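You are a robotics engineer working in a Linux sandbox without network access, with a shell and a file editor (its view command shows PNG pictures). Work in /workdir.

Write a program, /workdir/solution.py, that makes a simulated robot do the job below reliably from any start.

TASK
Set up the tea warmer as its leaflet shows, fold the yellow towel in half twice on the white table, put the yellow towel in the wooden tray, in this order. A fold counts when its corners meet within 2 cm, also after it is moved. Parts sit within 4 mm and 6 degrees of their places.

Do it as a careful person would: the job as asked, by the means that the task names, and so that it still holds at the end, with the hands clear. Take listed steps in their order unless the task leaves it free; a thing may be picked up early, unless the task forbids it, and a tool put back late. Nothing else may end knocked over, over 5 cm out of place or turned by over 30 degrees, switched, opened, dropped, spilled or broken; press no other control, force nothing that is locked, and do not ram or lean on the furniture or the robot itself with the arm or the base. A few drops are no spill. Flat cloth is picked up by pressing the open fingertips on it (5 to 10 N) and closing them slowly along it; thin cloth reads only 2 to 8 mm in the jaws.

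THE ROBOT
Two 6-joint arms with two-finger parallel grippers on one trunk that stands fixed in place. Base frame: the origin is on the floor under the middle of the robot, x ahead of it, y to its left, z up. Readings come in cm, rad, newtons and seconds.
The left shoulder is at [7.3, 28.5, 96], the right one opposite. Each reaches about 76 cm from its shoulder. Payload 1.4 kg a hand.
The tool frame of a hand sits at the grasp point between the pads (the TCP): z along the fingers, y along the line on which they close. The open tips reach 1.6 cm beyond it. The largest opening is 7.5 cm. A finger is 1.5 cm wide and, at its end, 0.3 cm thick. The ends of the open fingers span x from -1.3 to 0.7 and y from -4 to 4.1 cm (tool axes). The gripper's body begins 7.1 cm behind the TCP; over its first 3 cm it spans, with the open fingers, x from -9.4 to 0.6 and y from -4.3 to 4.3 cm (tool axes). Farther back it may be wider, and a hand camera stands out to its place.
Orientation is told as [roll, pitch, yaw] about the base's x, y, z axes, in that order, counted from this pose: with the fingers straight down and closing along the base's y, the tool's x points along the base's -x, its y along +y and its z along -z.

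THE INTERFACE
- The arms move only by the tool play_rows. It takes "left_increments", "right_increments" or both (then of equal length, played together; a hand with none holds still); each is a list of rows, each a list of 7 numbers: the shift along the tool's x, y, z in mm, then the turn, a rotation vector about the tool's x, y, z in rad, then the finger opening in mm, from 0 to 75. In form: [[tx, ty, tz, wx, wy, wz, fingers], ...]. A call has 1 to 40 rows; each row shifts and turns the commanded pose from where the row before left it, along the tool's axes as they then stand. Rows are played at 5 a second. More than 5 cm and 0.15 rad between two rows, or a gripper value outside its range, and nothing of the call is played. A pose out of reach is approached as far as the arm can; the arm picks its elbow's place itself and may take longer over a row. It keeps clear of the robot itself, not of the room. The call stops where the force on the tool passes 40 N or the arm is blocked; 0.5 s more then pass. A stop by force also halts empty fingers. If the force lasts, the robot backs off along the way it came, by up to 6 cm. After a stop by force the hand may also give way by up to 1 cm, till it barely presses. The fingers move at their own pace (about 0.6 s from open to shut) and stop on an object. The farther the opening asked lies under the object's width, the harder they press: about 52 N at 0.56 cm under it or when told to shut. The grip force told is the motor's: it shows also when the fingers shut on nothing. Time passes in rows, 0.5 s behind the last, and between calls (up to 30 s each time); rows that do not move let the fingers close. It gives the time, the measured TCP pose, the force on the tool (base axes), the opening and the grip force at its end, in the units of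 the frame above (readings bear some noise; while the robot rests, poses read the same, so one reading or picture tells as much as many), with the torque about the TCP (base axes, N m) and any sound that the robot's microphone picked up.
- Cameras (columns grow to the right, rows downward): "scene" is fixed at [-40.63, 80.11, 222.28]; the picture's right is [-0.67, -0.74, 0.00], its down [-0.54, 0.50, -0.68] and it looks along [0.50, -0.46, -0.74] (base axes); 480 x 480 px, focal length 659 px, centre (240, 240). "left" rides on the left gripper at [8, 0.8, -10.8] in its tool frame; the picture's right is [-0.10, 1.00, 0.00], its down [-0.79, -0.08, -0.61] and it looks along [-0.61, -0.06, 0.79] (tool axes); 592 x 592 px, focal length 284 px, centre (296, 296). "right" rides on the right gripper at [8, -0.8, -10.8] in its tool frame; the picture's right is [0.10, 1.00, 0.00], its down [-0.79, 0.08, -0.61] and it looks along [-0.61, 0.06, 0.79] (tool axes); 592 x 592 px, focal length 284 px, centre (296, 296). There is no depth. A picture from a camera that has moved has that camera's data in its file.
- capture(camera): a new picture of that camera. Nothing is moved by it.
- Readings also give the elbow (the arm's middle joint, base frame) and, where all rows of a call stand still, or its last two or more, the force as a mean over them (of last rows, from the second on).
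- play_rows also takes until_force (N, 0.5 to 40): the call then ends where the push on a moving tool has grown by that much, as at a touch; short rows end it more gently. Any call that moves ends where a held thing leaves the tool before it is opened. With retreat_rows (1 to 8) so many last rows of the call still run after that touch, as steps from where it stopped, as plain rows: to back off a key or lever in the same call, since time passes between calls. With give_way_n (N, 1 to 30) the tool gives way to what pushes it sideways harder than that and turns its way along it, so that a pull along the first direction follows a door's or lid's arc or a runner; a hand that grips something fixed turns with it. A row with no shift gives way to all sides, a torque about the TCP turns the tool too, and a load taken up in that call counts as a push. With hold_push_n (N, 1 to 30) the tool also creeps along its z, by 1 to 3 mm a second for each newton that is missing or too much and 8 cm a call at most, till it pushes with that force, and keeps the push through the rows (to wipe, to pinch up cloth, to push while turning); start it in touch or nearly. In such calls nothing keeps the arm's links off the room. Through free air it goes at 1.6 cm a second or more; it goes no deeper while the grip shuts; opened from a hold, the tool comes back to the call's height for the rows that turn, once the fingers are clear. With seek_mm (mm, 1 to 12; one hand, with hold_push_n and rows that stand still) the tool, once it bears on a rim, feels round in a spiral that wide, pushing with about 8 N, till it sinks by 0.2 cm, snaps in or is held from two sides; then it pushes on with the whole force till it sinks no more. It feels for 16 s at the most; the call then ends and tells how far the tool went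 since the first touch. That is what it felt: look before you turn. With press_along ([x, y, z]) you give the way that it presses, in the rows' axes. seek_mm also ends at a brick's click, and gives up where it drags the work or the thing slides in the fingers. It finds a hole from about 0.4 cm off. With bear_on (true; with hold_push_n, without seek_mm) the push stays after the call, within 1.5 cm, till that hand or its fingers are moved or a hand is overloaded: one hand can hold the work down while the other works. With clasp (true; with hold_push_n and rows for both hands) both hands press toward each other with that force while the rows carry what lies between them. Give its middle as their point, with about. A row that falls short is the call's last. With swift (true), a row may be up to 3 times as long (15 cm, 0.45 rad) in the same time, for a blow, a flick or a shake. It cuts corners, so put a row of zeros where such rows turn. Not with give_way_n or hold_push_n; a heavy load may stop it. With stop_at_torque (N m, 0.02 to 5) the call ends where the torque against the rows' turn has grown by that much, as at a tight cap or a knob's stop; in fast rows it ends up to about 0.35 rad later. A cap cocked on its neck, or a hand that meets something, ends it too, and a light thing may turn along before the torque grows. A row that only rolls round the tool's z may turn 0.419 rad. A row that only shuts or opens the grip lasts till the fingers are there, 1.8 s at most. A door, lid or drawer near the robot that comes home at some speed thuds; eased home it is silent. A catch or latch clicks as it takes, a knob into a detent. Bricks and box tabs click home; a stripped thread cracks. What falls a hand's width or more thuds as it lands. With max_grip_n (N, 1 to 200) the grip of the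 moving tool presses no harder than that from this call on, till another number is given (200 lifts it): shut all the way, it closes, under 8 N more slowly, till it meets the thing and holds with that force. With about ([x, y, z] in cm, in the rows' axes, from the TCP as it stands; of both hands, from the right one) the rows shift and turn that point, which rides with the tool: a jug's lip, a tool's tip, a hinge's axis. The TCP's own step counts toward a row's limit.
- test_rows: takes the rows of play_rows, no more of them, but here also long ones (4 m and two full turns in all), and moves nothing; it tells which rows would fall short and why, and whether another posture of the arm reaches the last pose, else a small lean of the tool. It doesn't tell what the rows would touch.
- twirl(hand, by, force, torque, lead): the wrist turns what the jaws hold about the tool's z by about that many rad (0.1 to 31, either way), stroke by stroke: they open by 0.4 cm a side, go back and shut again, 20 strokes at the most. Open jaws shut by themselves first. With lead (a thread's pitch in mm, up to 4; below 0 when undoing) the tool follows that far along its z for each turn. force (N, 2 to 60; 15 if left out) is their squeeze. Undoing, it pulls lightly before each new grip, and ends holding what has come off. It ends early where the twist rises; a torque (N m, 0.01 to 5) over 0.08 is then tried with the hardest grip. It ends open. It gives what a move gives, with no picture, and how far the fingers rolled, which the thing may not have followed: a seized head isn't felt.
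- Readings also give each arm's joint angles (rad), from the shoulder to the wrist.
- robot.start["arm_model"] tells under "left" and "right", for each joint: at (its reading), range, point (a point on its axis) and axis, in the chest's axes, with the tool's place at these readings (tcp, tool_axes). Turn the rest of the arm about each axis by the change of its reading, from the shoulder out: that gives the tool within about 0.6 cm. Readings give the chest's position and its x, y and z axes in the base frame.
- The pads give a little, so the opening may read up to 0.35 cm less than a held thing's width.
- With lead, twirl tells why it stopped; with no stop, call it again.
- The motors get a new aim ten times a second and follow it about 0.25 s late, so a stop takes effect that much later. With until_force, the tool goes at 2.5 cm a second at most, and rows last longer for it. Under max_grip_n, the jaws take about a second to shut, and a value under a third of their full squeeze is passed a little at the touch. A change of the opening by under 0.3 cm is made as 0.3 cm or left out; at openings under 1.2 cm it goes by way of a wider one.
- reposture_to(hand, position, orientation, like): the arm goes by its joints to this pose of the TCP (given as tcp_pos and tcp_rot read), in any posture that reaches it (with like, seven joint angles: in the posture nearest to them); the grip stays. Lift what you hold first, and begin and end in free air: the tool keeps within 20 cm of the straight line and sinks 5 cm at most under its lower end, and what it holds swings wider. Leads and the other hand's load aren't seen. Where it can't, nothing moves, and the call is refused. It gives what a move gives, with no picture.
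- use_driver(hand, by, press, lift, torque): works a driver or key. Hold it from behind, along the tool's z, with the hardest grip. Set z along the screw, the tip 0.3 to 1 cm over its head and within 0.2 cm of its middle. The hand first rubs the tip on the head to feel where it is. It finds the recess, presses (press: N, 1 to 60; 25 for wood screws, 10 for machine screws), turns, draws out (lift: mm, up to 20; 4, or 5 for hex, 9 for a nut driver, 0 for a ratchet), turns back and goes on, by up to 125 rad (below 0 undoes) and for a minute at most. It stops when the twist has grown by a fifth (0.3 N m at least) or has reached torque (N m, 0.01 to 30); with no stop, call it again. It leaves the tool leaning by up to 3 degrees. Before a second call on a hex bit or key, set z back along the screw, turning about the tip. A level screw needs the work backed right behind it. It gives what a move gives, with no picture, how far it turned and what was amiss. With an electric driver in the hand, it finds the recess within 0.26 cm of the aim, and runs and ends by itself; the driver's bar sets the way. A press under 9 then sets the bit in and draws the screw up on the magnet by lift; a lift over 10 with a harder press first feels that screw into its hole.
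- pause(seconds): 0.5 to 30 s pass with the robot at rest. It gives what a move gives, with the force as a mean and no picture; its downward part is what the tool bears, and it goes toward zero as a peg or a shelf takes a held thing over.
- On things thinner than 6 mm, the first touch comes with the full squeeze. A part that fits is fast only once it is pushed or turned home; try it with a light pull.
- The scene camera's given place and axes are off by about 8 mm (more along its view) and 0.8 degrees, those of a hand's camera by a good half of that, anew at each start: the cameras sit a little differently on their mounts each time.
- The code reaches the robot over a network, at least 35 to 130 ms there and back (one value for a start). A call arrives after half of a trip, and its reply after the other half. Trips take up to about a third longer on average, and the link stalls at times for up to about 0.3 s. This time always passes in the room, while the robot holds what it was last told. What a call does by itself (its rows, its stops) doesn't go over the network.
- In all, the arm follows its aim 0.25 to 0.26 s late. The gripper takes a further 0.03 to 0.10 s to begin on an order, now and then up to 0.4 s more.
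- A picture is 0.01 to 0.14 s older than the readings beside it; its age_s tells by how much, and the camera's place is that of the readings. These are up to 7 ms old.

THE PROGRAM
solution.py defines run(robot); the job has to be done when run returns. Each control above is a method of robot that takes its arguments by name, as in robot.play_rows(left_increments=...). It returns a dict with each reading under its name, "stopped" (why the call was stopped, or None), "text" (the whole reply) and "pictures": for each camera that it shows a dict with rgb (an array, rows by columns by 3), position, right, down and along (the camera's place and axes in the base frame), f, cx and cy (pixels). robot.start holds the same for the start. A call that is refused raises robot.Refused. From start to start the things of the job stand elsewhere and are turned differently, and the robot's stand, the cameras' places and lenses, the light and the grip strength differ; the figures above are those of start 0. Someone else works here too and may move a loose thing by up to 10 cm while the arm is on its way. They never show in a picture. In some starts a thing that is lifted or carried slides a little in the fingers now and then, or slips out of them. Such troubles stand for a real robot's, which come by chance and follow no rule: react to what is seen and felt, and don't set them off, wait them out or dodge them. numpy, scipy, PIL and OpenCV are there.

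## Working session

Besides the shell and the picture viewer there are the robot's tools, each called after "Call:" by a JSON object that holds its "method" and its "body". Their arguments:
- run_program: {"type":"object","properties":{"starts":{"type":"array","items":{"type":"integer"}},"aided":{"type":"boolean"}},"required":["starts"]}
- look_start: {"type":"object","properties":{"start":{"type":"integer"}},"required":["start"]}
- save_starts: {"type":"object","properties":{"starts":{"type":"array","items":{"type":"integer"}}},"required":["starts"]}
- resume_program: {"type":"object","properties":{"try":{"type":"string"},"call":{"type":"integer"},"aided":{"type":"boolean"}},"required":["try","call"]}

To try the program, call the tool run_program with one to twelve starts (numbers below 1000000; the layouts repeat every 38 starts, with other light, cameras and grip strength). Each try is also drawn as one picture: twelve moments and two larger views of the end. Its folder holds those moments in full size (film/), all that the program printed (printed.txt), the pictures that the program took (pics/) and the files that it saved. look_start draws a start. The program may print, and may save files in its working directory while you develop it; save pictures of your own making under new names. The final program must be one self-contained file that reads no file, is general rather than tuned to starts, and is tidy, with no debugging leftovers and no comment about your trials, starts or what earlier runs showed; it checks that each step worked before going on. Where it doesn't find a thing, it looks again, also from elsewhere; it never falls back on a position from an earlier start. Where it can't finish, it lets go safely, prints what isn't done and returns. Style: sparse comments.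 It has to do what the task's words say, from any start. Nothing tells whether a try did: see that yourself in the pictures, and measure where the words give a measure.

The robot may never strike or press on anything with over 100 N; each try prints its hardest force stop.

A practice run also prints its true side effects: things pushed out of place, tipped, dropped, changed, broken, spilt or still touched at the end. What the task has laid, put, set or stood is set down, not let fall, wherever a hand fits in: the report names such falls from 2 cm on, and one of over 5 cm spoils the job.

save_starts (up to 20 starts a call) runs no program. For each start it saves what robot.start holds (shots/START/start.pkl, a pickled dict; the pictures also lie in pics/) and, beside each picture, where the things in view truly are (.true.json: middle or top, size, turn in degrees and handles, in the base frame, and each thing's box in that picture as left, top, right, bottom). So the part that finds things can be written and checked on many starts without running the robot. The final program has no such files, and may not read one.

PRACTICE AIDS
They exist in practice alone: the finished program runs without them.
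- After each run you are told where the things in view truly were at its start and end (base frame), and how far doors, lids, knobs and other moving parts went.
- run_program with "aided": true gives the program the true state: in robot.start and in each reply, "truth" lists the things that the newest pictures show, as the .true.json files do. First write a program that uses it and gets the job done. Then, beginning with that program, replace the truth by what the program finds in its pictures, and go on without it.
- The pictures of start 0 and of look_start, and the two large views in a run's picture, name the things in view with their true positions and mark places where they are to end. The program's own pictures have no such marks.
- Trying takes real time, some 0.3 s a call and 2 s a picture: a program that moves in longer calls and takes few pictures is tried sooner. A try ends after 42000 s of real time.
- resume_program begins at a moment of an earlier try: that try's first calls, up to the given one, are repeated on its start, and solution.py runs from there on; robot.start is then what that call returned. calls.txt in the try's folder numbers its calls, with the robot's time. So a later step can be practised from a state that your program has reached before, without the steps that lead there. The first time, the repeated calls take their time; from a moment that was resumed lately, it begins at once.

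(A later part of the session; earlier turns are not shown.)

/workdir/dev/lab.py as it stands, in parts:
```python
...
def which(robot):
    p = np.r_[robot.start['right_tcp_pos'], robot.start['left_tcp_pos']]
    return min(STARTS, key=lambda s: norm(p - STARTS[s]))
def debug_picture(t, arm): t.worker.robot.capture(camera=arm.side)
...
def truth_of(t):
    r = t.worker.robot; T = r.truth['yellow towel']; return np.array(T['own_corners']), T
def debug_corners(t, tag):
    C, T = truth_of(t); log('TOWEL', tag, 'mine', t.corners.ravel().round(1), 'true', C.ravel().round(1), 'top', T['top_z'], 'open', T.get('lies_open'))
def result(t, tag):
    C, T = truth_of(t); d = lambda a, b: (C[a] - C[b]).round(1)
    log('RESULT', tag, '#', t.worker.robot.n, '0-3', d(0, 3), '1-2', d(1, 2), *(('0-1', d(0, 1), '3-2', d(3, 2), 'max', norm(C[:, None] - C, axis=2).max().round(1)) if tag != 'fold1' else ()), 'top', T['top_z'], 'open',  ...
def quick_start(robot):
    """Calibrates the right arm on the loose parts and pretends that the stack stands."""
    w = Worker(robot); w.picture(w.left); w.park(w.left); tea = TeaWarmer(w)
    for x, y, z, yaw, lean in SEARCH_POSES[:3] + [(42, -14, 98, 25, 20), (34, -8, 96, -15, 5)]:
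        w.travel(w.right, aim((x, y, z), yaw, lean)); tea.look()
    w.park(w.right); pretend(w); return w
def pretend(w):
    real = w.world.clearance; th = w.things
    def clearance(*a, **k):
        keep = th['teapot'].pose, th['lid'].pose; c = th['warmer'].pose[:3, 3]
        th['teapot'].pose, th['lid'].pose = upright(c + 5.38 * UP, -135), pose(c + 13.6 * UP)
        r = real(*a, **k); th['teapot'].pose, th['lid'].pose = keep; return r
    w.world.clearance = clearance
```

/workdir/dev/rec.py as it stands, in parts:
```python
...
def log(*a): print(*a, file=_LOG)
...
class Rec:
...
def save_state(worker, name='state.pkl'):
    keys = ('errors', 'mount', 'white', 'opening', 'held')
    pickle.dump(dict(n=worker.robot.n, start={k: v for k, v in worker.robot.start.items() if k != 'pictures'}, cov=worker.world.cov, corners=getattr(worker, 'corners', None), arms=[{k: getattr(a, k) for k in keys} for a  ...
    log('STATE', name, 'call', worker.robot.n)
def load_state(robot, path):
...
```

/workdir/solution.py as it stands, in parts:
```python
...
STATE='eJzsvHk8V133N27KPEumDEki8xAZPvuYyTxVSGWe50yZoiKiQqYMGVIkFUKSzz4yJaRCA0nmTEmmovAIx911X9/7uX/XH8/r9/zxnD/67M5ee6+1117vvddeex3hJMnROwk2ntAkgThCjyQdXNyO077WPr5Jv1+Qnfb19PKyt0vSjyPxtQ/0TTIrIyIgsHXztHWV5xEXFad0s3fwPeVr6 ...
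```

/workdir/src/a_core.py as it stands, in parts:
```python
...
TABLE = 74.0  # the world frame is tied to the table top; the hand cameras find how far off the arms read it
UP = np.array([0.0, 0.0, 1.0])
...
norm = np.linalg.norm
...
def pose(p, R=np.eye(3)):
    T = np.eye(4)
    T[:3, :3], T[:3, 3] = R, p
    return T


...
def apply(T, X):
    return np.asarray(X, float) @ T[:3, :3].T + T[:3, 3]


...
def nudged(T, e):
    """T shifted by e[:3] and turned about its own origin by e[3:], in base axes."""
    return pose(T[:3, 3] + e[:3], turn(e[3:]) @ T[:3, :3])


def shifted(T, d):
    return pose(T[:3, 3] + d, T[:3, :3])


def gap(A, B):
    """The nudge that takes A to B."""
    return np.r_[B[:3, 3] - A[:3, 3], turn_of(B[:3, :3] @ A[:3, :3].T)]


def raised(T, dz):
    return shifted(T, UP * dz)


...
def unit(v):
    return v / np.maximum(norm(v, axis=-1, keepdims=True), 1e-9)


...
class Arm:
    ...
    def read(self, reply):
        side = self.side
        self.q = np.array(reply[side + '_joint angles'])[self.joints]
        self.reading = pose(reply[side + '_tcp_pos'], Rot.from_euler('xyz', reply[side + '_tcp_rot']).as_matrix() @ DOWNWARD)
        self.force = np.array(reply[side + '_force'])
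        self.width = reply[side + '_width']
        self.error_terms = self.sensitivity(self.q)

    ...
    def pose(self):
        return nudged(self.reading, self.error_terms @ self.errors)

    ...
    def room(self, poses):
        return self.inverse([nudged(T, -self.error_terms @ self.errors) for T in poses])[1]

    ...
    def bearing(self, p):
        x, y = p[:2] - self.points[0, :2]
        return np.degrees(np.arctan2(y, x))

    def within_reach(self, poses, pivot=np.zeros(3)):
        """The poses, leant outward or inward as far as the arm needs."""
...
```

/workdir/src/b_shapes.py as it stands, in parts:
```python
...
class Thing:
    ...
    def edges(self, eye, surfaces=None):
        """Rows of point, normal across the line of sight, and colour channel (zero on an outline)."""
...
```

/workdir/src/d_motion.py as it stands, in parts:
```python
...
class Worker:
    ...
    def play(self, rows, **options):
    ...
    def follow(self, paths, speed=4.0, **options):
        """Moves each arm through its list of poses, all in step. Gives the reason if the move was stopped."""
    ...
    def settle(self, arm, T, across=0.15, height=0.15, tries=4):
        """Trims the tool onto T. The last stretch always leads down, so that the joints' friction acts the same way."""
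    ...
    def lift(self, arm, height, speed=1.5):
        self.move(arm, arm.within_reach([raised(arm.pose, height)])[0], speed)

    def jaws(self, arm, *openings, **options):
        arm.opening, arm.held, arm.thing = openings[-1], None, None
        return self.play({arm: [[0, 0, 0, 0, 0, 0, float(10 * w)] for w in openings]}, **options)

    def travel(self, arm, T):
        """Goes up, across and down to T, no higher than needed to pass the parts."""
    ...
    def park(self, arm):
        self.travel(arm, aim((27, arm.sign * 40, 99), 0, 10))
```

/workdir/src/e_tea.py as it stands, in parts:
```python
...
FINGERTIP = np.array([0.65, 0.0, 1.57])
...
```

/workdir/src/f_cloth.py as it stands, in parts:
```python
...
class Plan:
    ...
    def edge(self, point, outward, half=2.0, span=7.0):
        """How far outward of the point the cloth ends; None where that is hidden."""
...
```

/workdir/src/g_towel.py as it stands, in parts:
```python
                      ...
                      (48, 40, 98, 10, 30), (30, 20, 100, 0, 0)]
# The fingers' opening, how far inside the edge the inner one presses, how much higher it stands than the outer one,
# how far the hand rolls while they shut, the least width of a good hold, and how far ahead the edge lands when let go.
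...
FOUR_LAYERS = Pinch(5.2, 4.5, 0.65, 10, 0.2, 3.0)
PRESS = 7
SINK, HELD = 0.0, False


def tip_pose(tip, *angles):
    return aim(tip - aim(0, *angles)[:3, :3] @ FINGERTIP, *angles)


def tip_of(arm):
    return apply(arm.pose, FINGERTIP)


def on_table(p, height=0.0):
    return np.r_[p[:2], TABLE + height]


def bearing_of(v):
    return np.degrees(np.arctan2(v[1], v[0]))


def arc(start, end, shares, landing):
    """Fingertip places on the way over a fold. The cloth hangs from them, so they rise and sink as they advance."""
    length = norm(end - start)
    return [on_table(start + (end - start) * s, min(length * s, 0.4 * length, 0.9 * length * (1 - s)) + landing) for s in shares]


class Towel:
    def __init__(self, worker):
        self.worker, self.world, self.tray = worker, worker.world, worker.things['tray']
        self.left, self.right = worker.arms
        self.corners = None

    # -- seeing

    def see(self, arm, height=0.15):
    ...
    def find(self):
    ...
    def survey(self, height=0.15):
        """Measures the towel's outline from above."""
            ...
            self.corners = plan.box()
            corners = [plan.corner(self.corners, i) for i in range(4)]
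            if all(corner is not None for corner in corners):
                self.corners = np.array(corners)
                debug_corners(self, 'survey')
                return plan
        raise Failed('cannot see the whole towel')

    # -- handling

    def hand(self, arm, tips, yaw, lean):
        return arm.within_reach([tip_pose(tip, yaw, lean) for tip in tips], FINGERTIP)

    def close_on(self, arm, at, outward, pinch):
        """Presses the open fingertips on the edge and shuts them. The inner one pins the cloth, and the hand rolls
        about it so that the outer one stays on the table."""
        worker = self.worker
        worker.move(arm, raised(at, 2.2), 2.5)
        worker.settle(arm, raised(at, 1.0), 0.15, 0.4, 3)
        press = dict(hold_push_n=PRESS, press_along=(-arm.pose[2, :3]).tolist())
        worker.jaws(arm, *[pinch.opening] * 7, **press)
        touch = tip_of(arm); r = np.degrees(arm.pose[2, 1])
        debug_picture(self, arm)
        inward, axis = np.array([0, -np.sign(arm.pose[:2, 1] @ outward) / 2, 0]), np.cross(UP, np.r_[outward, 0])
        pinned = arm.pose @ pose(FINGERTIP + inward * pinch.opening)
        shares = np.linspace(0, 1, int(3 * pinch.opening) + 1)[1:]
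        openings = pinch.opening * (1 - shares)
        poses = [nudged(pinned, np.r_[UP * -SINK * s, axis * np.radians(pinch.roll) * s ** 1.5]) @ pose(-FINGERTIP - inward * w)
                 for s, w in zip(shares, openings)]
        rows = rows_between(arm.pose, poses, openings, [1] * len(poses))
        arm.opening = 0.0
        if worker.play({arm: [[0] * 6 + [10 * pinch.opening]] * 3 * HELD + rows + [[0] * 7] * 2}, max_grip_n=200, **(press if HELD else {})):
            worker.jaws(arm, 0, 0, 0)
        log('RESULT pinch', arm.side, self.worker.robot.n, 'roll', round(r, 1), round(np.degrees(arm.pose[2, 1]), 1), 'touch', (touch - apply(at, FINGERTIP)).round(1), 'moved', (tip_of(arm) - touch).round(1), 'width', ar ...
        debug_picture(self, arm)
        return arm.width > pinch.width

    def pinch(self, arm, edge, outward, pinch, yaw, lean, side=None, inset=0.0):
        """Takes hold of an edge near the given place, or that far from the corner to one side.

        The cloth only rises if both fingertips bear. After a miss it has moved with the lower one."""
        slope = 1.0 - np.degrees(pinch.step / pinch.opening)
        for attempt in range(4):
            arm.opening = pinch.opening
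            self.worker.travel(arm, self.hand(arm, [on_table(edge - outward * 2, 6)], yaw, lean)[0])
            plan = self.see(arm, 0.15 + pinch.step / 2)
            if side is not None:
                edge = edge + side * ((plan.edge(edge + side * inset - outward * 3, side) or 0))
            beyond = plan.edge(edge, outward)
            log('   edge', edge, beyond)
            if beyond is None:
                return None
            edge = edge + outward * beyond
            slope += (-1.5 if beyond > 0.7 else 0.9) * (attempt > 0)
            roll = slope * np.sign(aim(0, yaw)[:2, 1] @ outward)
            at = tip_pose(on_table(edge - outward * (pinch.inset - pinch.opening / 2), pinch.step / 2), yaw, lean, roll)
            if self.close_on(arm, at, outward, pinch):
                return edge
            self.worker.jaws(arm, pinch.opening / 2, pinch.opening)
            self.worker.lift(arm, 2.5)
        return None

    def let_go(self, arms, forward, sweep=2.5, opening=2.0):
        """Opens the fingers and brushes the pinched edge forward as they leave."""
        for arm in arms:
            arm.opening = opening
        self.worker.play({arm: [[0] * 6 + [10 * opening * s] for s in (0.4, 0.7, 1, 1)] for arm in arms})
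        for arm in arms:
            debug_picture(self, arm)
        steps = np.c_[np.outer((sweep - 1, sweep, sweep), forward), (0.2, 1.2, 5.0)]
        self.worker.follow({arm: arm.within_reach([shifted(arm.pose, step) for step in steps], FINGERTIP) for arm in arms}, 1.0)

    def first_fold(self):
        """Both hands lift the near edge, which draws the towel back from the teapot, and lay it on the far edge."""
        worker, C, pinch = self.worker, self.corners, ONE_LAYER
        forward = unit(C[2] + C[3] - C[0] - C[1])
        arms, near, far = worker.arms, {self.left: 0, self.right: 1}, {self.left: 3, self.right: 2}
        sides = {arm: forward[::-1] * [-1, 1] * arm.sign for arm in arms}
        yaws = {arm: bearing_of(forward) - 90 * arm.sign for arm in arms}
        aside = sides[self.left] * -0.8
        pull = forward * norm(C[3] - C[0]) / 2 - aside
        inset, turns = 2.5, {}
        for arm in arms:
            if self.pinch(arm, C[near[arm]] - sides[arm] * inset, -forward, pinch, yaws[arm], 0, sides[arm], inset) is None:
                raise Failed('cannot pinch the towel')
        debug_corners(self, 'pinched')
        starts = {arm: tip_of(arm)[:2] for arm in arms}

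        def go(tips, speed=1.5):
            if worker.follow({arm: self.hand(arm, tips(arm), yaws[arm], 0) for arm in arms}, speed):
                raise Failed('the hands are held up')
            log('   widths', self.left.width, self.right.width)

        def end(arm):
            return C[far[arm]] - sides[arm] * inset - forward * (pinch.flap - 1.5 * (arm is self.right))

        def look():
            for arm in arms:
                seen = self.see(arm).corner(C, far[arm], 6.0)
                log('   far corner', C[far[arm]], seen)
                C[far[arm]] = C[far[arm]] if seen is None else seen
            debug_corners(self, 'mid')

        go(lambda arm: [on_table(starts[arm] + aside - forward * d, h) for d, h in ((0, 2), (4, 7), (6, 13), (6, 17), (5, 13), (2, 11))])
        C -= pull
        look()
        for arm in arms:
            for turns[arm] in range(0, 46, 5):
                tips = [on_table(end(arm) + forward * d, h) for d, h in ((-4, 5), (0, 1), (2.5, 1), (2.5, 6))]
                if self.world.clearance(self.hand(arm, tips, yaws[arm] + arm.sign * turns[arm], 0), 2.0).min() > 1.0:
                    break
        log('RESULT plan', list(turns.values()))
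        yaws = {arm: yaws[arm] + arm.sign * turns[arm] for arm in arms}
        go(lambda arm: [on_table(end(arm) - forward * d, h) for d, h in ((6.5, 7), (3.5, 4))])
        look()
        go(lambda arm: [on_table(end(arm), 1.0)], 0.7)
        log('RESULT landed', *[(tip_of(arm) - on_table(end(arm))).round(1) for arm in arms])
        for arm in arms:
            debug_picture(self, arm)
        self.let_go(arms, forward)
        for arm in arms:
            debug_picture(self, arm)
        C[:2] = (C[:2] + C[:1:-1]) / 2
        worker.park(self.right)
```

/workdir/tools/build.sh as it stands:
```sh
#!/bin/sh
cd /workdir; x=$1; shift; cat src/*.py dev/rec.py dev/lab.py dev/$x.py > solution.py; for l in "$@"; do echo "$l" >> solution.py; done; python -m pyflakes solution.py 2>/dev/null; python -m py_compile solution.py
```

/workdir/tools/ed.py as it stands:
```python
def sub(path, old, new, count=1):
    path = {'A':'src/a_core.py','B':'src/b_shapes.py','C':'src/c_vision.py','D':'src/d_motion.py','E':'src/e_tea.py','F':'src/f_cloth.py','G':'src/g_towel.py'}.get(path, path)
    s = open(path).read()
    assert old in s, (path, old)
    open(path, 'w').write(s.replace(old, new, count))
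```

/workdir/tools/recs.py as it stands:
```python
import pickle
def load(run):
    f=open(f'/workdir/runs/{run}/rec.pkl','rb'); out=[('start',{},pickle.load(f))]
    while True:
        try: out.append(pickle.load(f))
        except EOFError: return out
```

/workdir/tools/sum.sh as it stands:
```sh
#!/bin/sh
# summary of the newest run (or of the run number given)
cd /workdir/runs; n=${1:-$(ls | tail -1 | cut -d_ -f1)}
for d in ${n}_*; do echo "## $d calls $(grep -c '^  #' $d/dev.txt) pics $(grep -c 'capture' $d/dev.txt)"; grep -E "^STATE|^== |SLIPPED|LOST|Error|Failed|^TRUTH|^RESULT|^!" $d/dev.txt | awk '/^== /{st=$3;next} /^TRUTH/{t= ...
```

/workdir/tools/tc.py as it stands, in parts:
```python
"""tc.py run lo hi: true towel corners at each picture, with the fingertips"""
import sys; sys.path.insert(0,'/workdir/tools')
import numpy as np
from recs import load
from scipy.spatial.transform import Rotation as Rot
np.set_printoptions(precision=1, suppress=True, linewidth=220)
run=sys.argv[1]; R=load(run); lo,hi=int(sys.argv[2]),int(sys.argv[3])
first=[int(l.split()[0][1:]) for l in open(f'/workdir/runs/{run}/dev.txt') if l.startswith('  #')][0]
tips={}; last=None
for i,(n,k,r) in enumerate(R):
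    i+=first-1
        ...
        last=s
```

```bash
cd /workdir && cp src/g_towel.py dev/g_towel_030.txt && python - <<'E'
s=open('src/g_towel.py').read()
head=s[:s.index("# The fingers' opening, how far")]
mid=s[s.index("def tip_pose"):s.index("def arc(")]
cls=s[s.index("class Towel:"):s.index("    # -- handling")]
new=head+'''PRESS = 7


'''+mid+'''def leftward(v):
    return v[::-1] * [-1, 1]


'''+cls+'''    # -- handling

    def press(self, arm, at, force=PRESS):
        worker = self.worker
        worker.move(arm, raised(at, 2.2), 2.5)
        worker.settle(arm, raised(at, 1.0), 0.15, 0.4, 3)
        worker.jaws(arm, *[arm.opening] * 7, hold_push_n=force, press_along=(-arm.pose[2, :3]).tolist())
        log('RESULT press', arm.side, self.worker.robot.n, (tip_of(arm) - apply(at, FINGERTIP)).round(1), np.degrees(gap(at, arm.pose)[3:]).round(1), arm.force[2])

    def ease(self, arms):
        """The arms are soft: this takes the push off without lifting them."""
        self.worker.follow({arm: [raised(arm.pose, np.clip(arm.force[2] / 4, 0.5, 2.0))] for arm in arms}, 1.0)

    def slide_jaws(self, arms, opening):
        for _ in range(3):
            start = max(arm.width for arm in arms)
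            steps = [*np.linspace(start, opening, int(3 * abs(start - opening)) + 2)[1:], opening, opening]
            for arm in arms:
                arm.opening = opening
            if not self.worker.play({arm: [[0] * 6 + [float(10 * w)] for w in steps] for arm in arms}, max_grip_n=200):
                return

    def posture(self, arm, point, yaw, leans, opening):
        """The least lean with which the fingertips get there and the hand stays clear."""
        for lean in leans:
            poses = [tip_pose(on_table(point, height), yaw, lean) for height in (0, 4)]
            if arm.room(poses).min() > 0.05 and self.world.clearance(poses, opening).min() > 1.2:
                return lean
        return None

    def drag(self, shift):
        """Slides the towel over the table under the fingertips."""
        arm, point = self.left, self.corners.mean(0) + shift * 0.8
        arm.opening = 6.0
        yaw = arm.bearing(point)
        start, end = (arm.within_reach([tip_pose(on_table(point + shift * s), yaw, 10)], FINGERTIP)[0] for s in (0, 1))
        self.worker.travel(arm, raised(start, 4))
        self.press(arm, start, 4)
        self.worker.move(arm, shifted(arm.pose, np.r_[shift, 0]), 1.0)
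        self.ease([arm])
        self.worker.lift(arm, 4)
        self.corners = self.corners + shift

    def centred(self, arm, point, way, half, height):
        """The place on the line through the point that is midway between two edges."""
        plan = self.see(arm, height)
        ahead, behind = (plan.edge(point + way * half * sign, way * sign, 3.0, 4.0) for sign in (1, -1))
        log('RESULT centred', arm.side, ahead, behind)
        if ahead is None or behind is None:
            raise Moved
        return point + way * (ahead - behind) / 2

    def lay(self, arms, way, length, end, tilt=30):
        """Lifts the held ridge till the cloth hangs from it, and trails it down so that the fingertips end that far away."""
        axis, starts = np.cross(UP, np.r_[way, 0]), {arm: arm.pose @ pose(FINGERTIP) for arm in arms}

        def hand(arm, shift, height, tilt):
            move = np.r_[shift, TABLE + height - starts[arm][2, 3], axis * np.radians(tilt)]
            return nudged(starts[arm], move) @ pose(-FINGERTIP)

        def go(path, speed):
            stopped = self.worker.follow({arm: arm.within_reach([hand(arm, *p) for p in path], FINGERTIP) for arm in arms}, speed)
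            for arm in arms:
                debug_picture(self, arm)
            debug_hang(self, arms, stopped)

        top = end[:2] - way * 1.35 * length
        go([(top * 0, 0.6 * length, 0), (top * 0, length + 3, tilt / 2), (top, length + 2 + end[2], tilt)], 1.8)
        go([(top + way * 1.35 * length * np.sin(a), 1.2 + end[2] + (length - 1) * np.cos(a), tilt) for a in np.radians((10, 30, 50, 70, 90))], 1.0)

    def let_go(self, arms, forward, sweep=2.5, opening=2.5):
        """Opens the fingers and brushes the ridge over as they leave."""
        for arm in arms:
            arm.opening = opening
        self.worker.play({arm: [[0] * 6 + [10 * opening * s] for s in (0.4, 0.7, 1, 1)] for arm in arms})
        steps = np.c_[np.outer((sweep - 1, sweep, sweep + 1), forward), (0.3, 1.3, 5.0)]
        self.worker.follow({arm: arm.within_reach([shifted(arm.pose, step) for step in steps], FINGERTIP) for arm in arms}, 1.0)

    def first_fold(self, opening=5.5, tilt=30, sweep=2.5):
        """Both hands gather a ridge across the middle, lift it and lay the hanging towel down toward the robot."""
        worker, arms, C = self.worker, self.worker.arms, self.corners
        left = unit(C[0] + C[3] - C[1] - C[2])
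        forward, half, near = -leftward(left), norm(C[3] + C[2] - C[1] - C[0]) / 4, (C[0] + C[1]) / 2
        yaws = {arm: bearing_of(forward) - 90 * arm.sign for arm in arms}

        def holds():
            C = self.corners
            return {self.left: (C[0] + C[3]) / 2 - left * 5, self.right: (C[1] + C[2]) / 2 + left * 7}

        for pull in np.arange(0, 10, 0.5):
            leans = {arm: self.posture(arm, point - forward * pull, yaws[arm], range(10, 31, 5), opening) for arm, point in holds().items()}
            if None not in leans.values():
                break
        log('RESULT plan', pull, leans.values())
        if pull:
            self.drag(-forward * (pull + 0.7))
            self.survey()
            C = self.corners
            left = unit(C[0] + C[3] - C[1] - C[2])
            forward = -leftward(left)
            yaws = {arm: bearing_of(forward) - 90 * arm.sign for arm in arms}
        points = holds()
        for arm in arms:
            arm.opening = opening
            worker.travel(arm, arm.within_reach([tip_pose(on_table(points[arm], 5), yaws[arm], leans[arm])], FINGERTIP)[0])
            points[arm] = self.centred(arm, points[arm], forward, half, 0.15)
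            self.press(arm, tip_pose(on_table(points[arm], 0.15), yaws[arm], leans[arm]))
        debug_corners(self, 'pressed'); debug_picture(self, self.left); before = truth_of(self)[0]
        self.slide_jaws(arms, 0.0)
        for arm in arms:
            debug_picture(self, arm)
        log('RESULT gathered', self.left.width, self.right.width, (truth_of(self)[0] - before)[:, :2].ravel().round(1))
        self.ease(arms)
        middle = (points[self.left] + points[self.right]) / 2
        end = forward * ((near - middle) @ forward + 0.5)
        self.lay(arms, -forward, half - opening / 2, np.r_[end, 0], tilt)
        self.let_go(arms, -forward, sweep)
        self.corners = np.vstack([C[:2] + forward * pull, C[2:] + forward * (pull - half)])
        worker.park(self.right)

    def second_fold(self, opening=7.5, spread=3.0, hold=6.5, tilt=30, force=PRESS, grip=0.7, sweep=2.5):
        """One hand gathers a ridge across the strip, lifts it and lays the hanging towel down toward the tray."""
        worker, arm, C = self.worker, self.left, self.corners
        left = unit(C[3] - C[2])
        forward, half = -leftward(left), norm(C[3] - C[2]) / 2
        point = (C[2] + C[3]) / 2 - forward * (15 - hold)
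        yaw = bearing_of(forward)
        lean = self.posture(arm, point, yaw, range(0, 41, 5), opening)
        arm.opening = opening
        worker.travel(arm, tip_pose(on_table(point, 7), yaw, lean))
        point = self.centred(arm, point + forward * 4, left, half, 0.3) - forward * 4
        self.press(arm, tip_pose(on_table(point, 0.3), yaw, lean), force)
        debug_picture(self, arm); before = truth_of(self)[0]
        def note(tag):
            debug_picture(self, arm); log('RESULT', tag, arm.width, arm.force[2], (truth_of(self)[0] - before)[:, :2].ravel().round(1))
        self.slide_jaws([arm], 1.2 if spread else 0.0); note('gathered')
        if spread:
            self.slide_jaws([arm], spread); note('spread')
        self.ease([arm])
        if spread:
            worker.settle(arm, tip_pose(on_table(point, 0.3 + grip), yaw, lean), 0.3, 0.2, 3)
            self.slide_jaws([arm], 0.0); note('gripped')
        length = half - opening / 2 + 0.5
        self.lay([arm], left, length, np.r_[left * (half - 7), 0], tilt)
        self.let_go([arm], left, sweep)
        self.corners = np.array([C[0], (C[0] + C[1]) / 2, (C[2] + C[3]) / 2, C[3]]) - left * 4
'''
open('src/g_towel.py','w').write(new)
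E
cat >> dev/lab.py <<'E'
def debug_hang(t, arms, stopped):
    m = np.mean([tip_of(a) for a in arms], axis=0)
    log('RESULT hang', t.worker.robot.n, (m - [0, 0, 74]).round(1), [a.width for a in arms], stopped or '', (truth_of(t)[0] - on_table(m)).ravel().round(1))
E
cat > dev/x13.py <<'E'
VAR = {}
def run(robot):
    robot = Rec(robot)
    try:
        if 'STATE' in globals():
            w = load_state(robot, STATE); pretend(w); t = Towel(w); t.corners = w.corners; v = V
        else:
            v = VAR.get(which(robot), ({}, {})); w = quick_start(robot); t = Towel(w); t.find(); t.survey(); w.corners = t.corners; save_state(w)
        log('RESULT variant', v)
        if v[0] is not None:
            t.first_fold(**v[0]); t.survey(.4); result(t, 'fold1'); w.corners = t.corners; save_state(w, 'state1.pkl')
        if v[1] is not None:
            t.second_fold(**v[1]); t.survey(.8); result(t, 'fold2'); w.corners = t.corners; save_state(w, 'state2.pkl')
    except Exception:
        log(traceback.format_exc()); print(traceback.format_exc()[-100:])
E
tools/build.sh x13 "VAR={2:({},{}), 14:(dict(opening=4.5),dict(spread=4))}"
```

```text
(no output)
```

Call:
{"method": "run_program", "body": {"starts": [2,14], "aided": true}}

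```text
start 2: the program ran to its end; ended at 190 s after 91 calls; force stops 0; side effects: none; picture: runs/033_start2/film.png
truly, at the start (base frame, cm): green tea warmer middle [54.0, -24.5, 76.5], turned -45.0 degrees; tealight middle [42.3, -26.7, 74.8], turned -85.0 degrees; cross grate middle [37.0, -39.5, 74.6], turned -41.0 degrees; green teapot middle [51.7, -51.4, 78.4], turned -172.0 degrees; ginger piece middle [34.2, -28.8, 74.8], turned -87.0 degrees; steel infuser middle [51.6, -36.6, 77.0], turned -94.0 degrees; blooming tea ball middle [39.9, -19.5, 76.0], turned -99.0 degrees; green teapot lid middle [35.8, -56.7, 75.9], turned -76.0 degrees; yellow towel middle [51.5, 2.9, 74.1], its own corners [[35.4, 21.2, 74.2], [36.6, -15.0, 74.3], [66.7, -14.9, 74.1], [65.5, 21.4, 74.1]], 100% lying open; white table top [56.5, -8.0, 74.0], turned -90.0 degrees; towel tray top [52.9, 33.0, 74.5], turned -1.0 degrees; little dish middle [39.9, -19.5, 74.6], turned -99.0 degrees; gingerbread roof middle [31.5, -80.5, 75.2], turned 0.0 degrees; lower tree half middle [45.5, -76.1, 78.7], turned -90.0 degrees; gingerbread fence middle [40.5, -80.5, 76.9], turned -90.0 degrees; wooden tray middle [52.9, 33.0, 75.2], turned -1.0 degrees
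truly, at the end (base frame, cm): green tea warmer middle [54.0, -24.5, 76.5], turned -45.0 degrees; tealight middle [42.3, -26.7, 74.8], turned -85.0 degrees; cross grate middle [37.0, -39.5, 74.6], turned -41.0 degrees; green teapot middle [51.7, -51.4, 78.4], turned -172.0 degrees; ginger piece middle [34.2, -28.8, 74.8], turned -87.0 degrees; steel infuser middle [51.6, -36.6, 77.0], turned -94.0 degrees; blooming tea ball middle [39.9, -19.5, 76.0], turned -99.0 degrees; green teapot lid middle [35.8, -56.7, 75.9], turned -76.0 degrees; yellow towel middle [42.4, 7.1, 74.8], its own corners [[45.4, 0.4, 74.2], [48.0, -2.4, 74.1], [47.5, -2.3, 76.0], [51.0, 3.6, 74.1]], 28% lying open; white table top [56.5, -8.0, 74.0], turned -90.0 degrees; towel tray top [52.9, 33.0, 74.5], turned -1.0 degrees; little dish middle [39.9, -19.5, 74.6], turned -99.0 degrees; wooden tray middle [52.9, 33.0, 75.2], turned -1.0 degrees

start 14: the program ran to its end; ended at 136 s after 75 calls; force stops 0; side effects: none; picture: runs/033_start14/film.png
truly, at the start (base frame, cm): green tea warmer middle [59.0, -34.5, 76.5], turned -45.0 degrees; tealight middle [46.3, -37.3, 74.8], turned -87.0 degrees; cross grate middle [43.6, -50.5, 74.6], turned -55.0 degrees; green teapot middle [58.9, -57.0, 78.4], turned 180.0 degrees; ginger piece middle [39.8, -37.5, 74.8], turned -94.0 degrees; steel infuser middle [61.5, -45.6, 77.0], turned -91.0 degrees; blooming tea ball middle [43.3, -29.8, 76.0], turned -103.0 degrees; green teapot lid middle [43.6, -65.8, 75.9], turned -176.0 degrees; yellow towel middle [56.5, -7.1, 74.1], its own corners [[40.4, 11.2, 74.2], [41.6, -25.0, 74.3], [71.7, -24.9, 74.1], [70.5, 11.4, 74.1]], 100% lying open; white table top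 [61.5, -18.0, 74.0], turned -90.0 degrees; towel tray top [56.5, 23.5, 74.5], turned 0.0 degrees; little dish middle [43.3, -29.8, 74.6], turned -103.0 degrees; wooden tray middle [56.5, 23.5, 75.2], turned 0.0 degrees
truly, at the end (base frame, cm): green tea warmer middle [59.0, -34.5, 76.5], turned -45.0 degrees; tealight middle [46.3, -37.3, 74.8], turned -87.0 degrees; cross grate middle [43.6, -50.5, 74.6], turned -55.0 degrees; green teapot middle [58.9, -57.0, 78.4], turned 180.0 degrees; ginger piece middle [39.8, -37.5, 74.8], turned -94.0 degrees; steel infuser middle [61.5, -45.6, 77.0], turned -91.0 degrees; blooming tea ball middle [43.3, -29.8, 76.0], turned -103.0 degrees; green teapot lid middle [43.6, -65.8, 75.9], turned -176.0 degrees; yellow towel middle [51.3, -12.2, 75.1], its own corners [[38.8, -4.0, 74.2], [54.2, -21.9, 74.1], [56.4, -24.4, 74.1], [65.4, -0.5, 74.1]], 49% lying open; white table top [61.5, -18.0, 74.0], turned -90.0 degrees; towel tray top [56.5, 23.5, 74.5], turned 0.0 degrees; little dish middle [43.3, -29.8, 74.6], turned -103.0 degrees; wooden tray middle [56.5, 23.5, 75.2], turned 0.0 degrees
survey
    raise Failed('cannot see the whole towel')
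<run_path>.Failed: cannot see the whole towel
```

```bash
cd /workdir; tools/sum.sh;  python tools/pm.py 7 260 full 033_start2:28-130
```

```text
## 033_start14 calls 81 pics 28
: STATE state.pkl call 28
: RESULT variant ({'opening': 4.5}, {'spread': 4})
: RESULT plan 6.0 dict_values([10, 10])
: RESULT press left 34 [ 0.2 -0.3 -0. ] [-0.8 -0.7 -0.2] 1.3
: RESULT centred left 0.35000000000000425 -0.8699999999999976
: RESULT press left 48 [ 0.2 -0.2 -0. ] [-0.3 -0.5  0.1] 2.7
: RESULT centred right -1.1699999999999977 0.6500000000000041
: RESULT press right 53 [ 0. -0. -0.] [0.  0.1 0.1] 4.3
: RESULT gathered 0.0 0.19 [ 2.2  0.   2.4  0.1 -2.1 -1.4  1.7 -1.2]
: RESULT hang 61 [59.3 -6.  14.8] [0.0, 0.19]  [-20.5   2.    0.2  -1.3 -15.    0.6   3.2 -15.5   0.6   6.1   5.5   0.1]
: RESULT hang 64 [42.6 -6.9  1.3] [0.0, 0.19]  [ -3.8   2.9   0.2  11.7 -15.    0.1  13.8 -17.6   0.1  22.8   6.4   0.1]
:     raise Failed('cannot see the whole towel')
: <run_path>.Failed: cannot see the whole towel

## 033_start2 calls 97 pics 35
: STATE state.pkl call 27
: RESULT variant ({}, {})
: RESULT plan 6.5 dict_values([10, 10])
: RESULT press left 31 [ 0.2 -0.2  0. ] [-0.1 -0.   0.1] 2.4
: RESULT centred left 1.9600000000000055 -2.359999999999999
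: RESULT press left 48 [0.  0.  0.1] [-0.2 -0.4  0.1] 5.5
: RESULT centred right 1.7500000000000047 -2.3499999999999988
: RESULT press right 53 [ 0.   0.1 -0.1] [ 0.2 -0.1 -0.1] 4.3
: RESULT gathered 0.19 0.19 [ 2.4  0.4  1.1  0.4 -2.5 -0.5 -1.4 -0.3]
: RESULT hang 61 [54.2  2.8 14.1] [0.19, 0.19]  [ -2.5  19.1   0.3  -3.9 -16.8   0.2   1.9 -14.5   1.2  -2.   15.8   0.7]
: RESULT hang 64 [38.6  2.9  1.4] [0.19, 0.19]  [ 11.   19.5   0.1   7.9 -15.6   0.1  11.3 -18.    0.1  11.4  16.8   0.3]
: RESULT fold1 # 69 0-3 [-0.4  2.7 -0.2] 1-2 [-3.3  2.4  0. ] top 76.3 open 0.52
: STATE state1.pkl call 69
: RESULT centred left 0.12000000000000323 0.1500000000000032
: RESULT press left 74 [ 0.1 -0.   0.1] [ 0.1 -0.2 -0.1] 4.0
: RESULT gathered 1.11 4.2 [-1.  -1.9 -0.4  1.5 -0.6  2.  -0.8 -2.7]
: RESULT spread 3.02 4.0 [-1.  -1.2 -0.3  0.7 -0.4  1.1 -0.7 -2. ]
: RESULT gripped 0.27 0.4 [-1.  -1.4 -0.6  1.4 -0.7  2.  -0.7 -2.4]
: RESULT hang 85 [42.3 -5.8 16.7] [0.27]  [ 1.6  3.8  0.1  2.4  1.9  0.1  4.  -0.3  0.1  4.8  2.9  1.7]
: RESULT hang 87 [42.4 13.6  1.4] [0.27]  [  2.9 -13.2   0.2   5.6 -15.9   0.1   5.1 -15.9   2.    8.6 -10.    0.1]
: RESULT fold2 # 91 0-3 [-5.6 -3.2  0.1] 1-2 [ 0.5 -0.1 -1.9] 0-1 [-2.6  2.8  0.1] 3-2 [ 3.5  5.9 -1.9] max 7.1 top 77.2 open 0.28
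: STATE state2.pkl call 91
```

View /workdir/view/m.png

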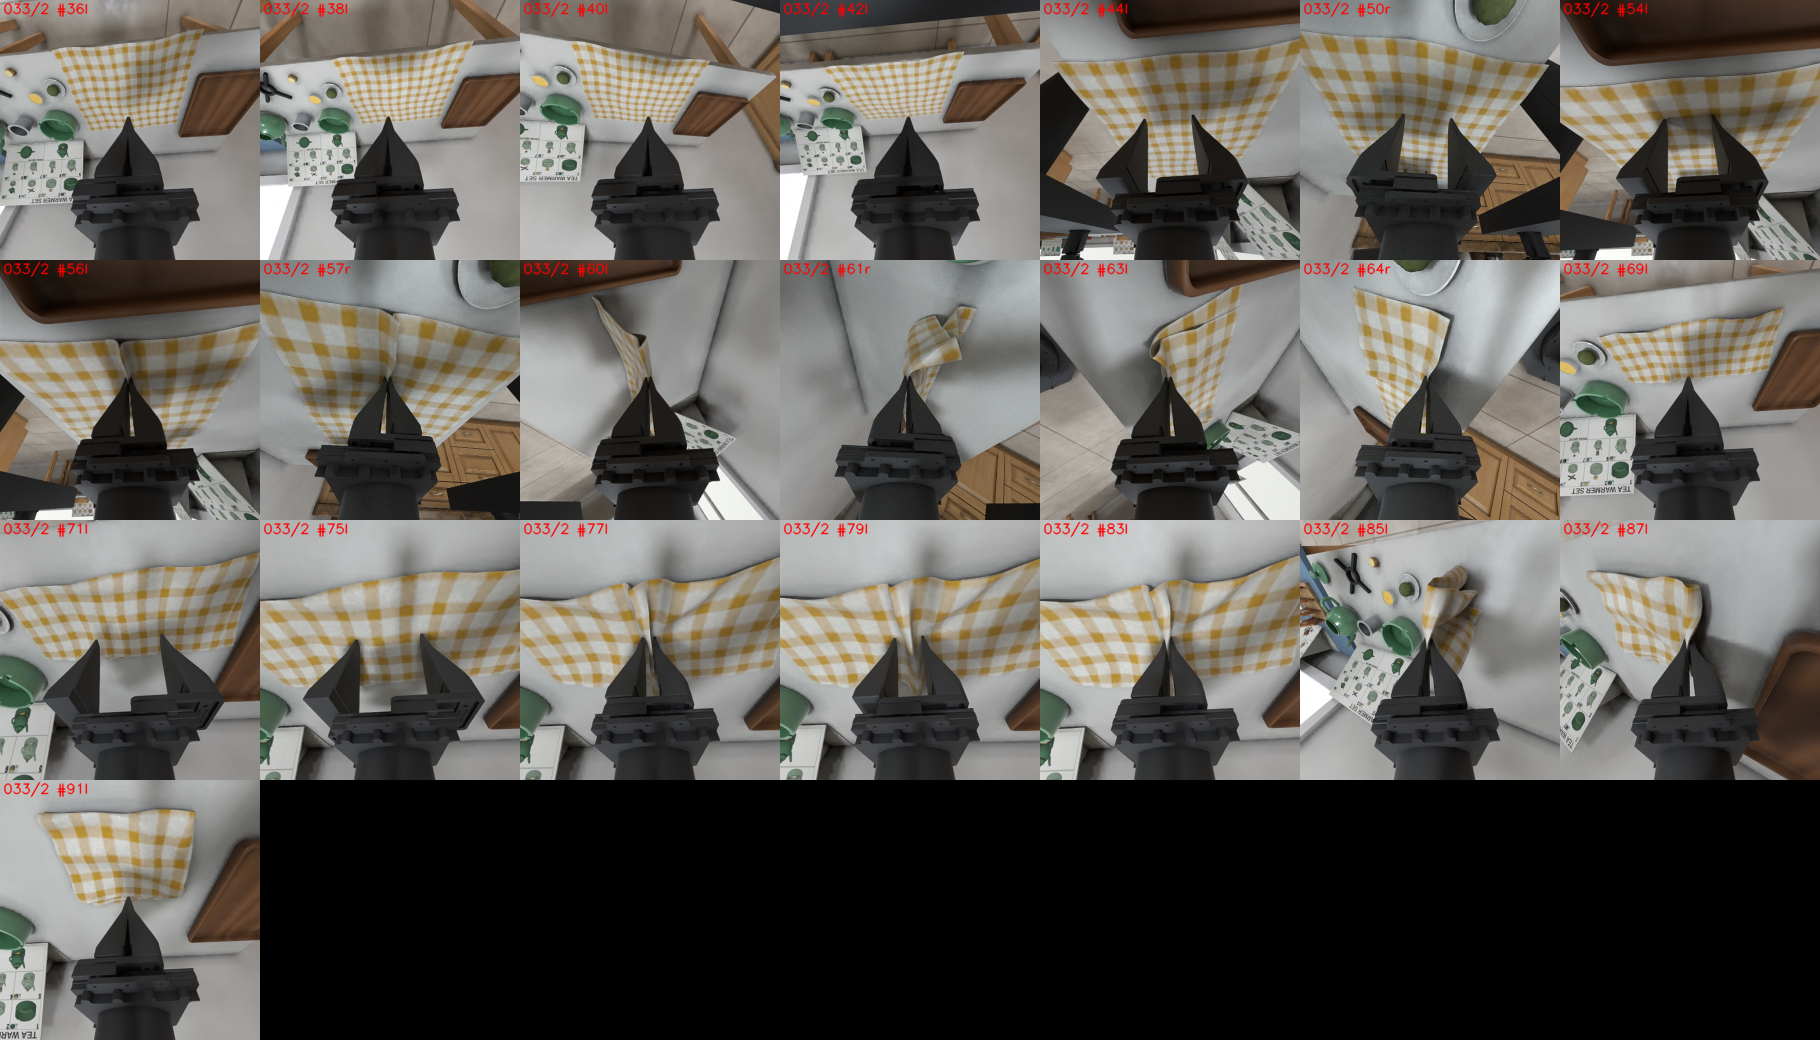

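```bash
cd /workdir && for s in 2 14; do grep "TOWEL\|travel" runs/033_start$s/dev.txt | sed -n 14,26p | cut -c1-200; python tools/tc.py 033_start$s 27 70; done; sed -n '/#45 /,/#66 /p' runs/033_start14/dev.txt | grep -v "met \|capture" | cut -c1-150;  python tools/pm.py 4 450 0,0,592,400 033_start2:p36,p42,56,57,60,61,63,64 033_start14:54,56,57,61
```

```text
   travel left [39.87  2.52 95.02] 0 height 96.1 miss [-0.06 -0.33 -0.33]
TOWEL survey mine [ 37.2  20.5  37.5 -15.4  67.8 -16.   67.3  20.2] true [ 35.4  21.2  74.2  36.6 -15.   74.3  66.7 -14.9  74.1  65.5  21.4  74.1] top 74.3 open 1.0
   travel left [46.96  2.07 79.66] -34 height 95.3 miss [0.13 0.08 0.02]
   travel left [ 34.     2.73 100.39] 0 height 100.4 miss [ 0.22 -0.16 -0.08]
   travel left [ 26.21  -0.54 101.07] 0 height 101.1 miss [-0.07  0.25  0.11]
   travel left [ 26.23   1.77 101.07] 15 height 101.1 miss [ 0.03 -0.03 -0.11]
   travel left [21.39  6.49 97.49] 0 height 101.2 miss [-0.01 -0.15 -0.21]
TOWEL survey mine [ 27.3  20.8  26.8 -17.1  61.  -15.9  60.9  20. ] true [ 29.3  21.1  74.1  30.3 -15.2  74.3  60.4 -15.   74.1  59.3  20.8  74.1] top 74.4 open 1.0
   travel left [44.06 15.04 80.66] -90 height 97.5 miss [-0.05  0.34 -0.46]
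   travel right [43.93 -9.13 80.66] 90 height 98.9 miss [-0.39  0.03  0.21]
TOWEL pressed mine [ 27.3  20.8  26.8 -17.1  61.  -15.9  60.9  20. ] true [ 29.3  21.1  74.1  30.3 -15.2  74.3  60.4 -15.   74.1  59.3  20.8  74.1] top 74.4 open 1.0
   travel right [ 27. -40.  99.] 0 height 99.0 miss [ 0.28 -0.04 -0.22]
   travel left [37.87  2.03 90.09] 0 height 90.1 miss [ 0.1   0.05 -0.15]
27 L [38.8  4.  93.2] R [ 25.8 -39.8  97. ] | [35.4 21.2 74.2] [ 36.6 -15.   74.3] [ 66.7 -14.9  74.1] [65.5 21.4 74.1] 74.3
36 L [32.3  4.  98.6] R [ 25.8 -39.8  97. ] | [29.3 21.1 74.1] [ 30.3 -15.2  74.3] [ 60.4 -15.   74.1] [59.3 20.8 74.1] 74.4
56 L [45.2 15.7 73.9] R [45.9 -8.1 74.3] | [31.7 21.5 74.2] [ 31.4 -14.8  74.3] [ 57.9 -15.5  74.1] [57.9 20.5 74.1] 76.2
60 L [53.  15.8 87.1] R [53.5 -8.3 88.6] | [51.5 21.9 74.3] [ 50.3 -14.   74.2] [ 56.1 -11.9  75.2] [52.3 18.4 74.7] 89.2
61 L [53.  15.8 87.1] R [53.5 -8.3 88.6] | [51.7 21.9 74.3] [ 50.3 -14.   74.2] [ 56.1 -11.7  75.2] [52.2 18.6 74.7] 89.2
63 L [38.3 15.6 74.4] R [37.7 -8.3 75.7] | [49.6 22.4 74.1] [ 46.5 -12.7  74.1] [ 49.9 -15.1  74.1] [50.  19.7 74.3] 76.5
69 L [36.7  3.1 88.3] R [ 26.4 -39.5  97.4] | [49.6 22.4 74.1] [ 46.5 -12.7  74.1] [ 49.8 -15.1  74.1] [50.  19.7 74.3] 76.3
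   travel left [39.94 -6.65 92.81] 0 height 95.9 miss [ 0.18  0.17 -0.19]
TOWEL survey mine [ 40.9  10.9  42.  -25.3  72.4 -25.   71.2  11.2] true [ 40.4  11.2  74.2  41.6 -25.   74.3  71.7 -24.9  74.1  70.5  11.4  74.1] top 74.3 open 1.0
   travel left [51.22 -7.23 79.7 ] -39 height 92.8 miss [-0.07 -0.03  0.07]
   travel left [33.7  -6.71 98.54] 0 height 98.5 miss [ 0.01  0.04 -0.18]
   travel left [ 29.63  -4.01 101.57] 0 height 101.6 miss [ 0.05  0.08 -0.08]
TOWEL survey mine [ 33.8  11.   36.2 -25.7  66.5 -25.3  65.7  10.6] true [ 34.9  11.   74.2  35.9 -25.3  74.3  65.9 -25.   74.1  64.9  10.8  74.1] top 74.6 open 1.0
   travel left [49.99  5.44 80.66] -87 height 101.6 miss [ 0.07 -0.12 -0.39]
   travel right [ 51.06 -18.1   80.66] 93 height 98.9 miss [ 0.04 -0.12 -0.07]
TOWEL pressed mine [ 33.8  11.   36.2 -25.7  66.5 -25.3  65.7  10.6] true [ 34.9  11.   74.2  35.9 -25.3  74.3  65.9 -25.   74.1  64.9  10.8  74.1] top 74.6 open 1.0
   travel right [ 27. -40.  99.] 0 height 99.0 miss [0.15 0.11 0.  ]
   travel left [40.58 -7.21 89.44] 0 height 89.4 miss [ 0.07  0.1  -0.26]
   travel left [39.41 -9.95 90.28] 0 height 90.3 miss [-0.   -0.07  0.55]
   travel left [ 37.22 -14.24  87.59] 15 height 89.6 miss [-0.1  -0.    0.04]
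28 L [39.9 -6.7 91.2] R [ 26.4 -39.7  96.8] | [40.4 11.2 74.2] [ 41.6 -25.   74.3] [ 71.7 -24.9  74.1] [70.5 11.4 74.1] 74.3
39 L [33.4 -6.5 96.9] R [ 26.4 -39.7  96.8] | [34.9 11.  74.2] [ 35.9 -25.3  74.3] [ 65.9 -25.   74.1] [64.9 10.8 74.1] 74.6
56 L [50.9  5.2 74.3] R [ 51.2 -18.1  74.3] | [37.1 11.  74.2] [ 38.3 -25.2  74.3] [ 63.8 -26.4  74.1] [66.6  9.6 74.1] 76.9
60 L [59.3  5.7 88.7] R [ 59.3 -17.4  89.5] | [38.8 -4.  74.2] [ 59.  -21.9  74.7] [ 62.8 -21.7  74.7] [65.4 -0.5 74.1] 89.9
61 L [59.3  5.7 88.7] R [ 59.3 -17.4  89.5] | [38.8 -4.  74.2] [ 58.  -21.   74.6] [ 62.5 -21.5  74.6] [65.4 -0.5 74.1] 89.9
63 L [42.5  4.9 74.6] R [ 43.3 -18.5  75.6] | [38.8 -4.  74.2] [ 54.3 -21.9  74.1] [ 56.4 -24.5  74.1] [65.4 -0.5 74.1] 78.7
69 L [40.4 -7.2 88.1] R [ 26.4 -39.9  96.9] | [38.8 -4.  74.2] [ 54.2 -21.9  74.1] [ 56.4 -24.4  74.1] [65.4 -0.5 74.1] 78.7
  #45 t82 l n3 [50.69  5.14 76.95] [ -0. -10. -87.] F [0.7, -0.6, -0.1] w 4.45 0.1    0.7s
  #46 t83 l n1 [50.36  5.23 76.51] [ -1. -10. -87.] F [4.4, -2.3, -0.8] w 4.45 0.0    0.7s
  #47 t85 l n5 [50.6   5.03 77.33] [  0. -11. -87.] F [-2.9, 2.3, 0.1] w 4.45 0.0    1.1s
  #48 t87 l n7 [50.63  4.97 75.94] [  0. -11. -87.] F [-1.1, 0.4, 2.7] w 4.45 0.5 {'hold_push_n': 7}   2.6s
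RESULT press left 48 [ 0.2 -0.2 -0. ] [-0.3 -0.5  0.1] 2.7
  #49 t92 r n22 [ 51.54 -17.55  80.92] [ -3. -10.  92.] F [-3.2, -1.7, 0.7] w 4.51 0.0    11.8s
   travel right [ 51.06 -18.1   80.66] 93 height 98.9 miss [ 0.04 -0.12 -0.07]
RESULT centred right -1.1699999999999977 0.6500000000000041
  #51 t94 r n2 [ 50.88 -17.8   78.45] [ -3. -10.  92.] F [0.8, 0.0, 1.4] w 4.51 0.0    2.7s
  #52 t95 r n3 [ 50.73 -17.76  76.88] [-2. -9. 92.] F [-0.5, 0.1, -0.4] w 4.51 0.1    2.4s
  #53 t97 r n7 [ 50.87 -17.7   75.97] [-2. -9. 92.] F [-1.7, -0.9, 4.3] w 4.51 0.0 {'hold_push_n': 7}   5.5s
RESULT press right 53 [ 0. -0. -0.] [0.  0.1 0.1] 4.3
TOWEL pressed mine [ 33.8  11.   36.2 -25.7  66.5 -25.3  65.7  10.6] true [ 34.9  11.   74.2  35.9 -25.3  74.3  65.9 -25.   74.1  64.9  10.8  74.1] to
  #55 t104 l n16 [50.92  4.88 75.92] [  1. -11. -87.] F [0.8, 0.6, 3.4] w 0.0 40.0 {'max_grip_n': 200}   26.0s
  #55 t104 r n16 [ 51.14 -17.67  75.97] [-3. -9. 92.] F [-0.3, 0.9, 5.4] w 0.19 52.0 {'max_grip_n': 200}   26.0s
RESULT gathered 0.0 0.19 [ 2.2  0.   2.4  0.1 -2.1 -1.4  1.7 -1.2]
  #58 t106 l n2 [50.83  4.93 75.98] [  1. -11. -87.] F [1.0, -0.3, 0.0] w 0.0 40.4    3.8s
  #58 t106 r n2 [ 50.91 -17.69  76.07] [-3. -9. 92.] F [-1.8, -0.7, 0.5] w 0.19 51.7    3.8s
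  #59 t109 l n15 [58.46  5.36 90.12] [ 30.  -9. -93.] F [-3.8, 3.1, -0.9] w 0.0 39.9    12.1s
  #59 t109 r n15 [ 58.39 -17.12  90.88] [-32. -10.  97.] F [-3.6, -0.5, 0.0] w 0.19 52.1    12.1s
RESULT hang 61 [59.3 -6.  14.8] [0.0, 0.19]  [-20.5   2.    0.2  -1.3 -15.    0.6   3.2 -15.5   0.6   6.1   5.5   0.1]
  #62 t115 l n26 [41.67  4.53 76.04] [ 31.  -9. -93.] F [-0.3, 0.9, 0.8] w 0.0 40.2    20.5s
  #62 t115 r n26 [ 42.39 -18.19  77.01] [-34. -10.  97.] F [0.5, -0.1, 1.0] w 0.19 51.9    20.5s
RESULT hang 64 [42.6 -6.9  1.3] [0.0, 0.19]  [ -3.8   2.9   0.2  11.7 -15.    0.1  13.8 -17.6   0.1  22.8   6.4   0.1]
  #65 t117 l n4 [42.    4.55 76.31] [ 32.  -9. -92.] F [-0.1, 0.1, 0.5] w 2.48 0.1    4.2s
  #65 t117 r n4 [ 42.36 -18.23  76.99] [-35. -10.  97.] F [-0.1, -0.4, 1.6] w 2.48 0.1    4.2s
  #66 t119 l n8 [38.18  4.51 80.68] [ 31.  -9. -93.] F [1.2, 0.1, -0.4] w 2.5 0.0    3.7s
```

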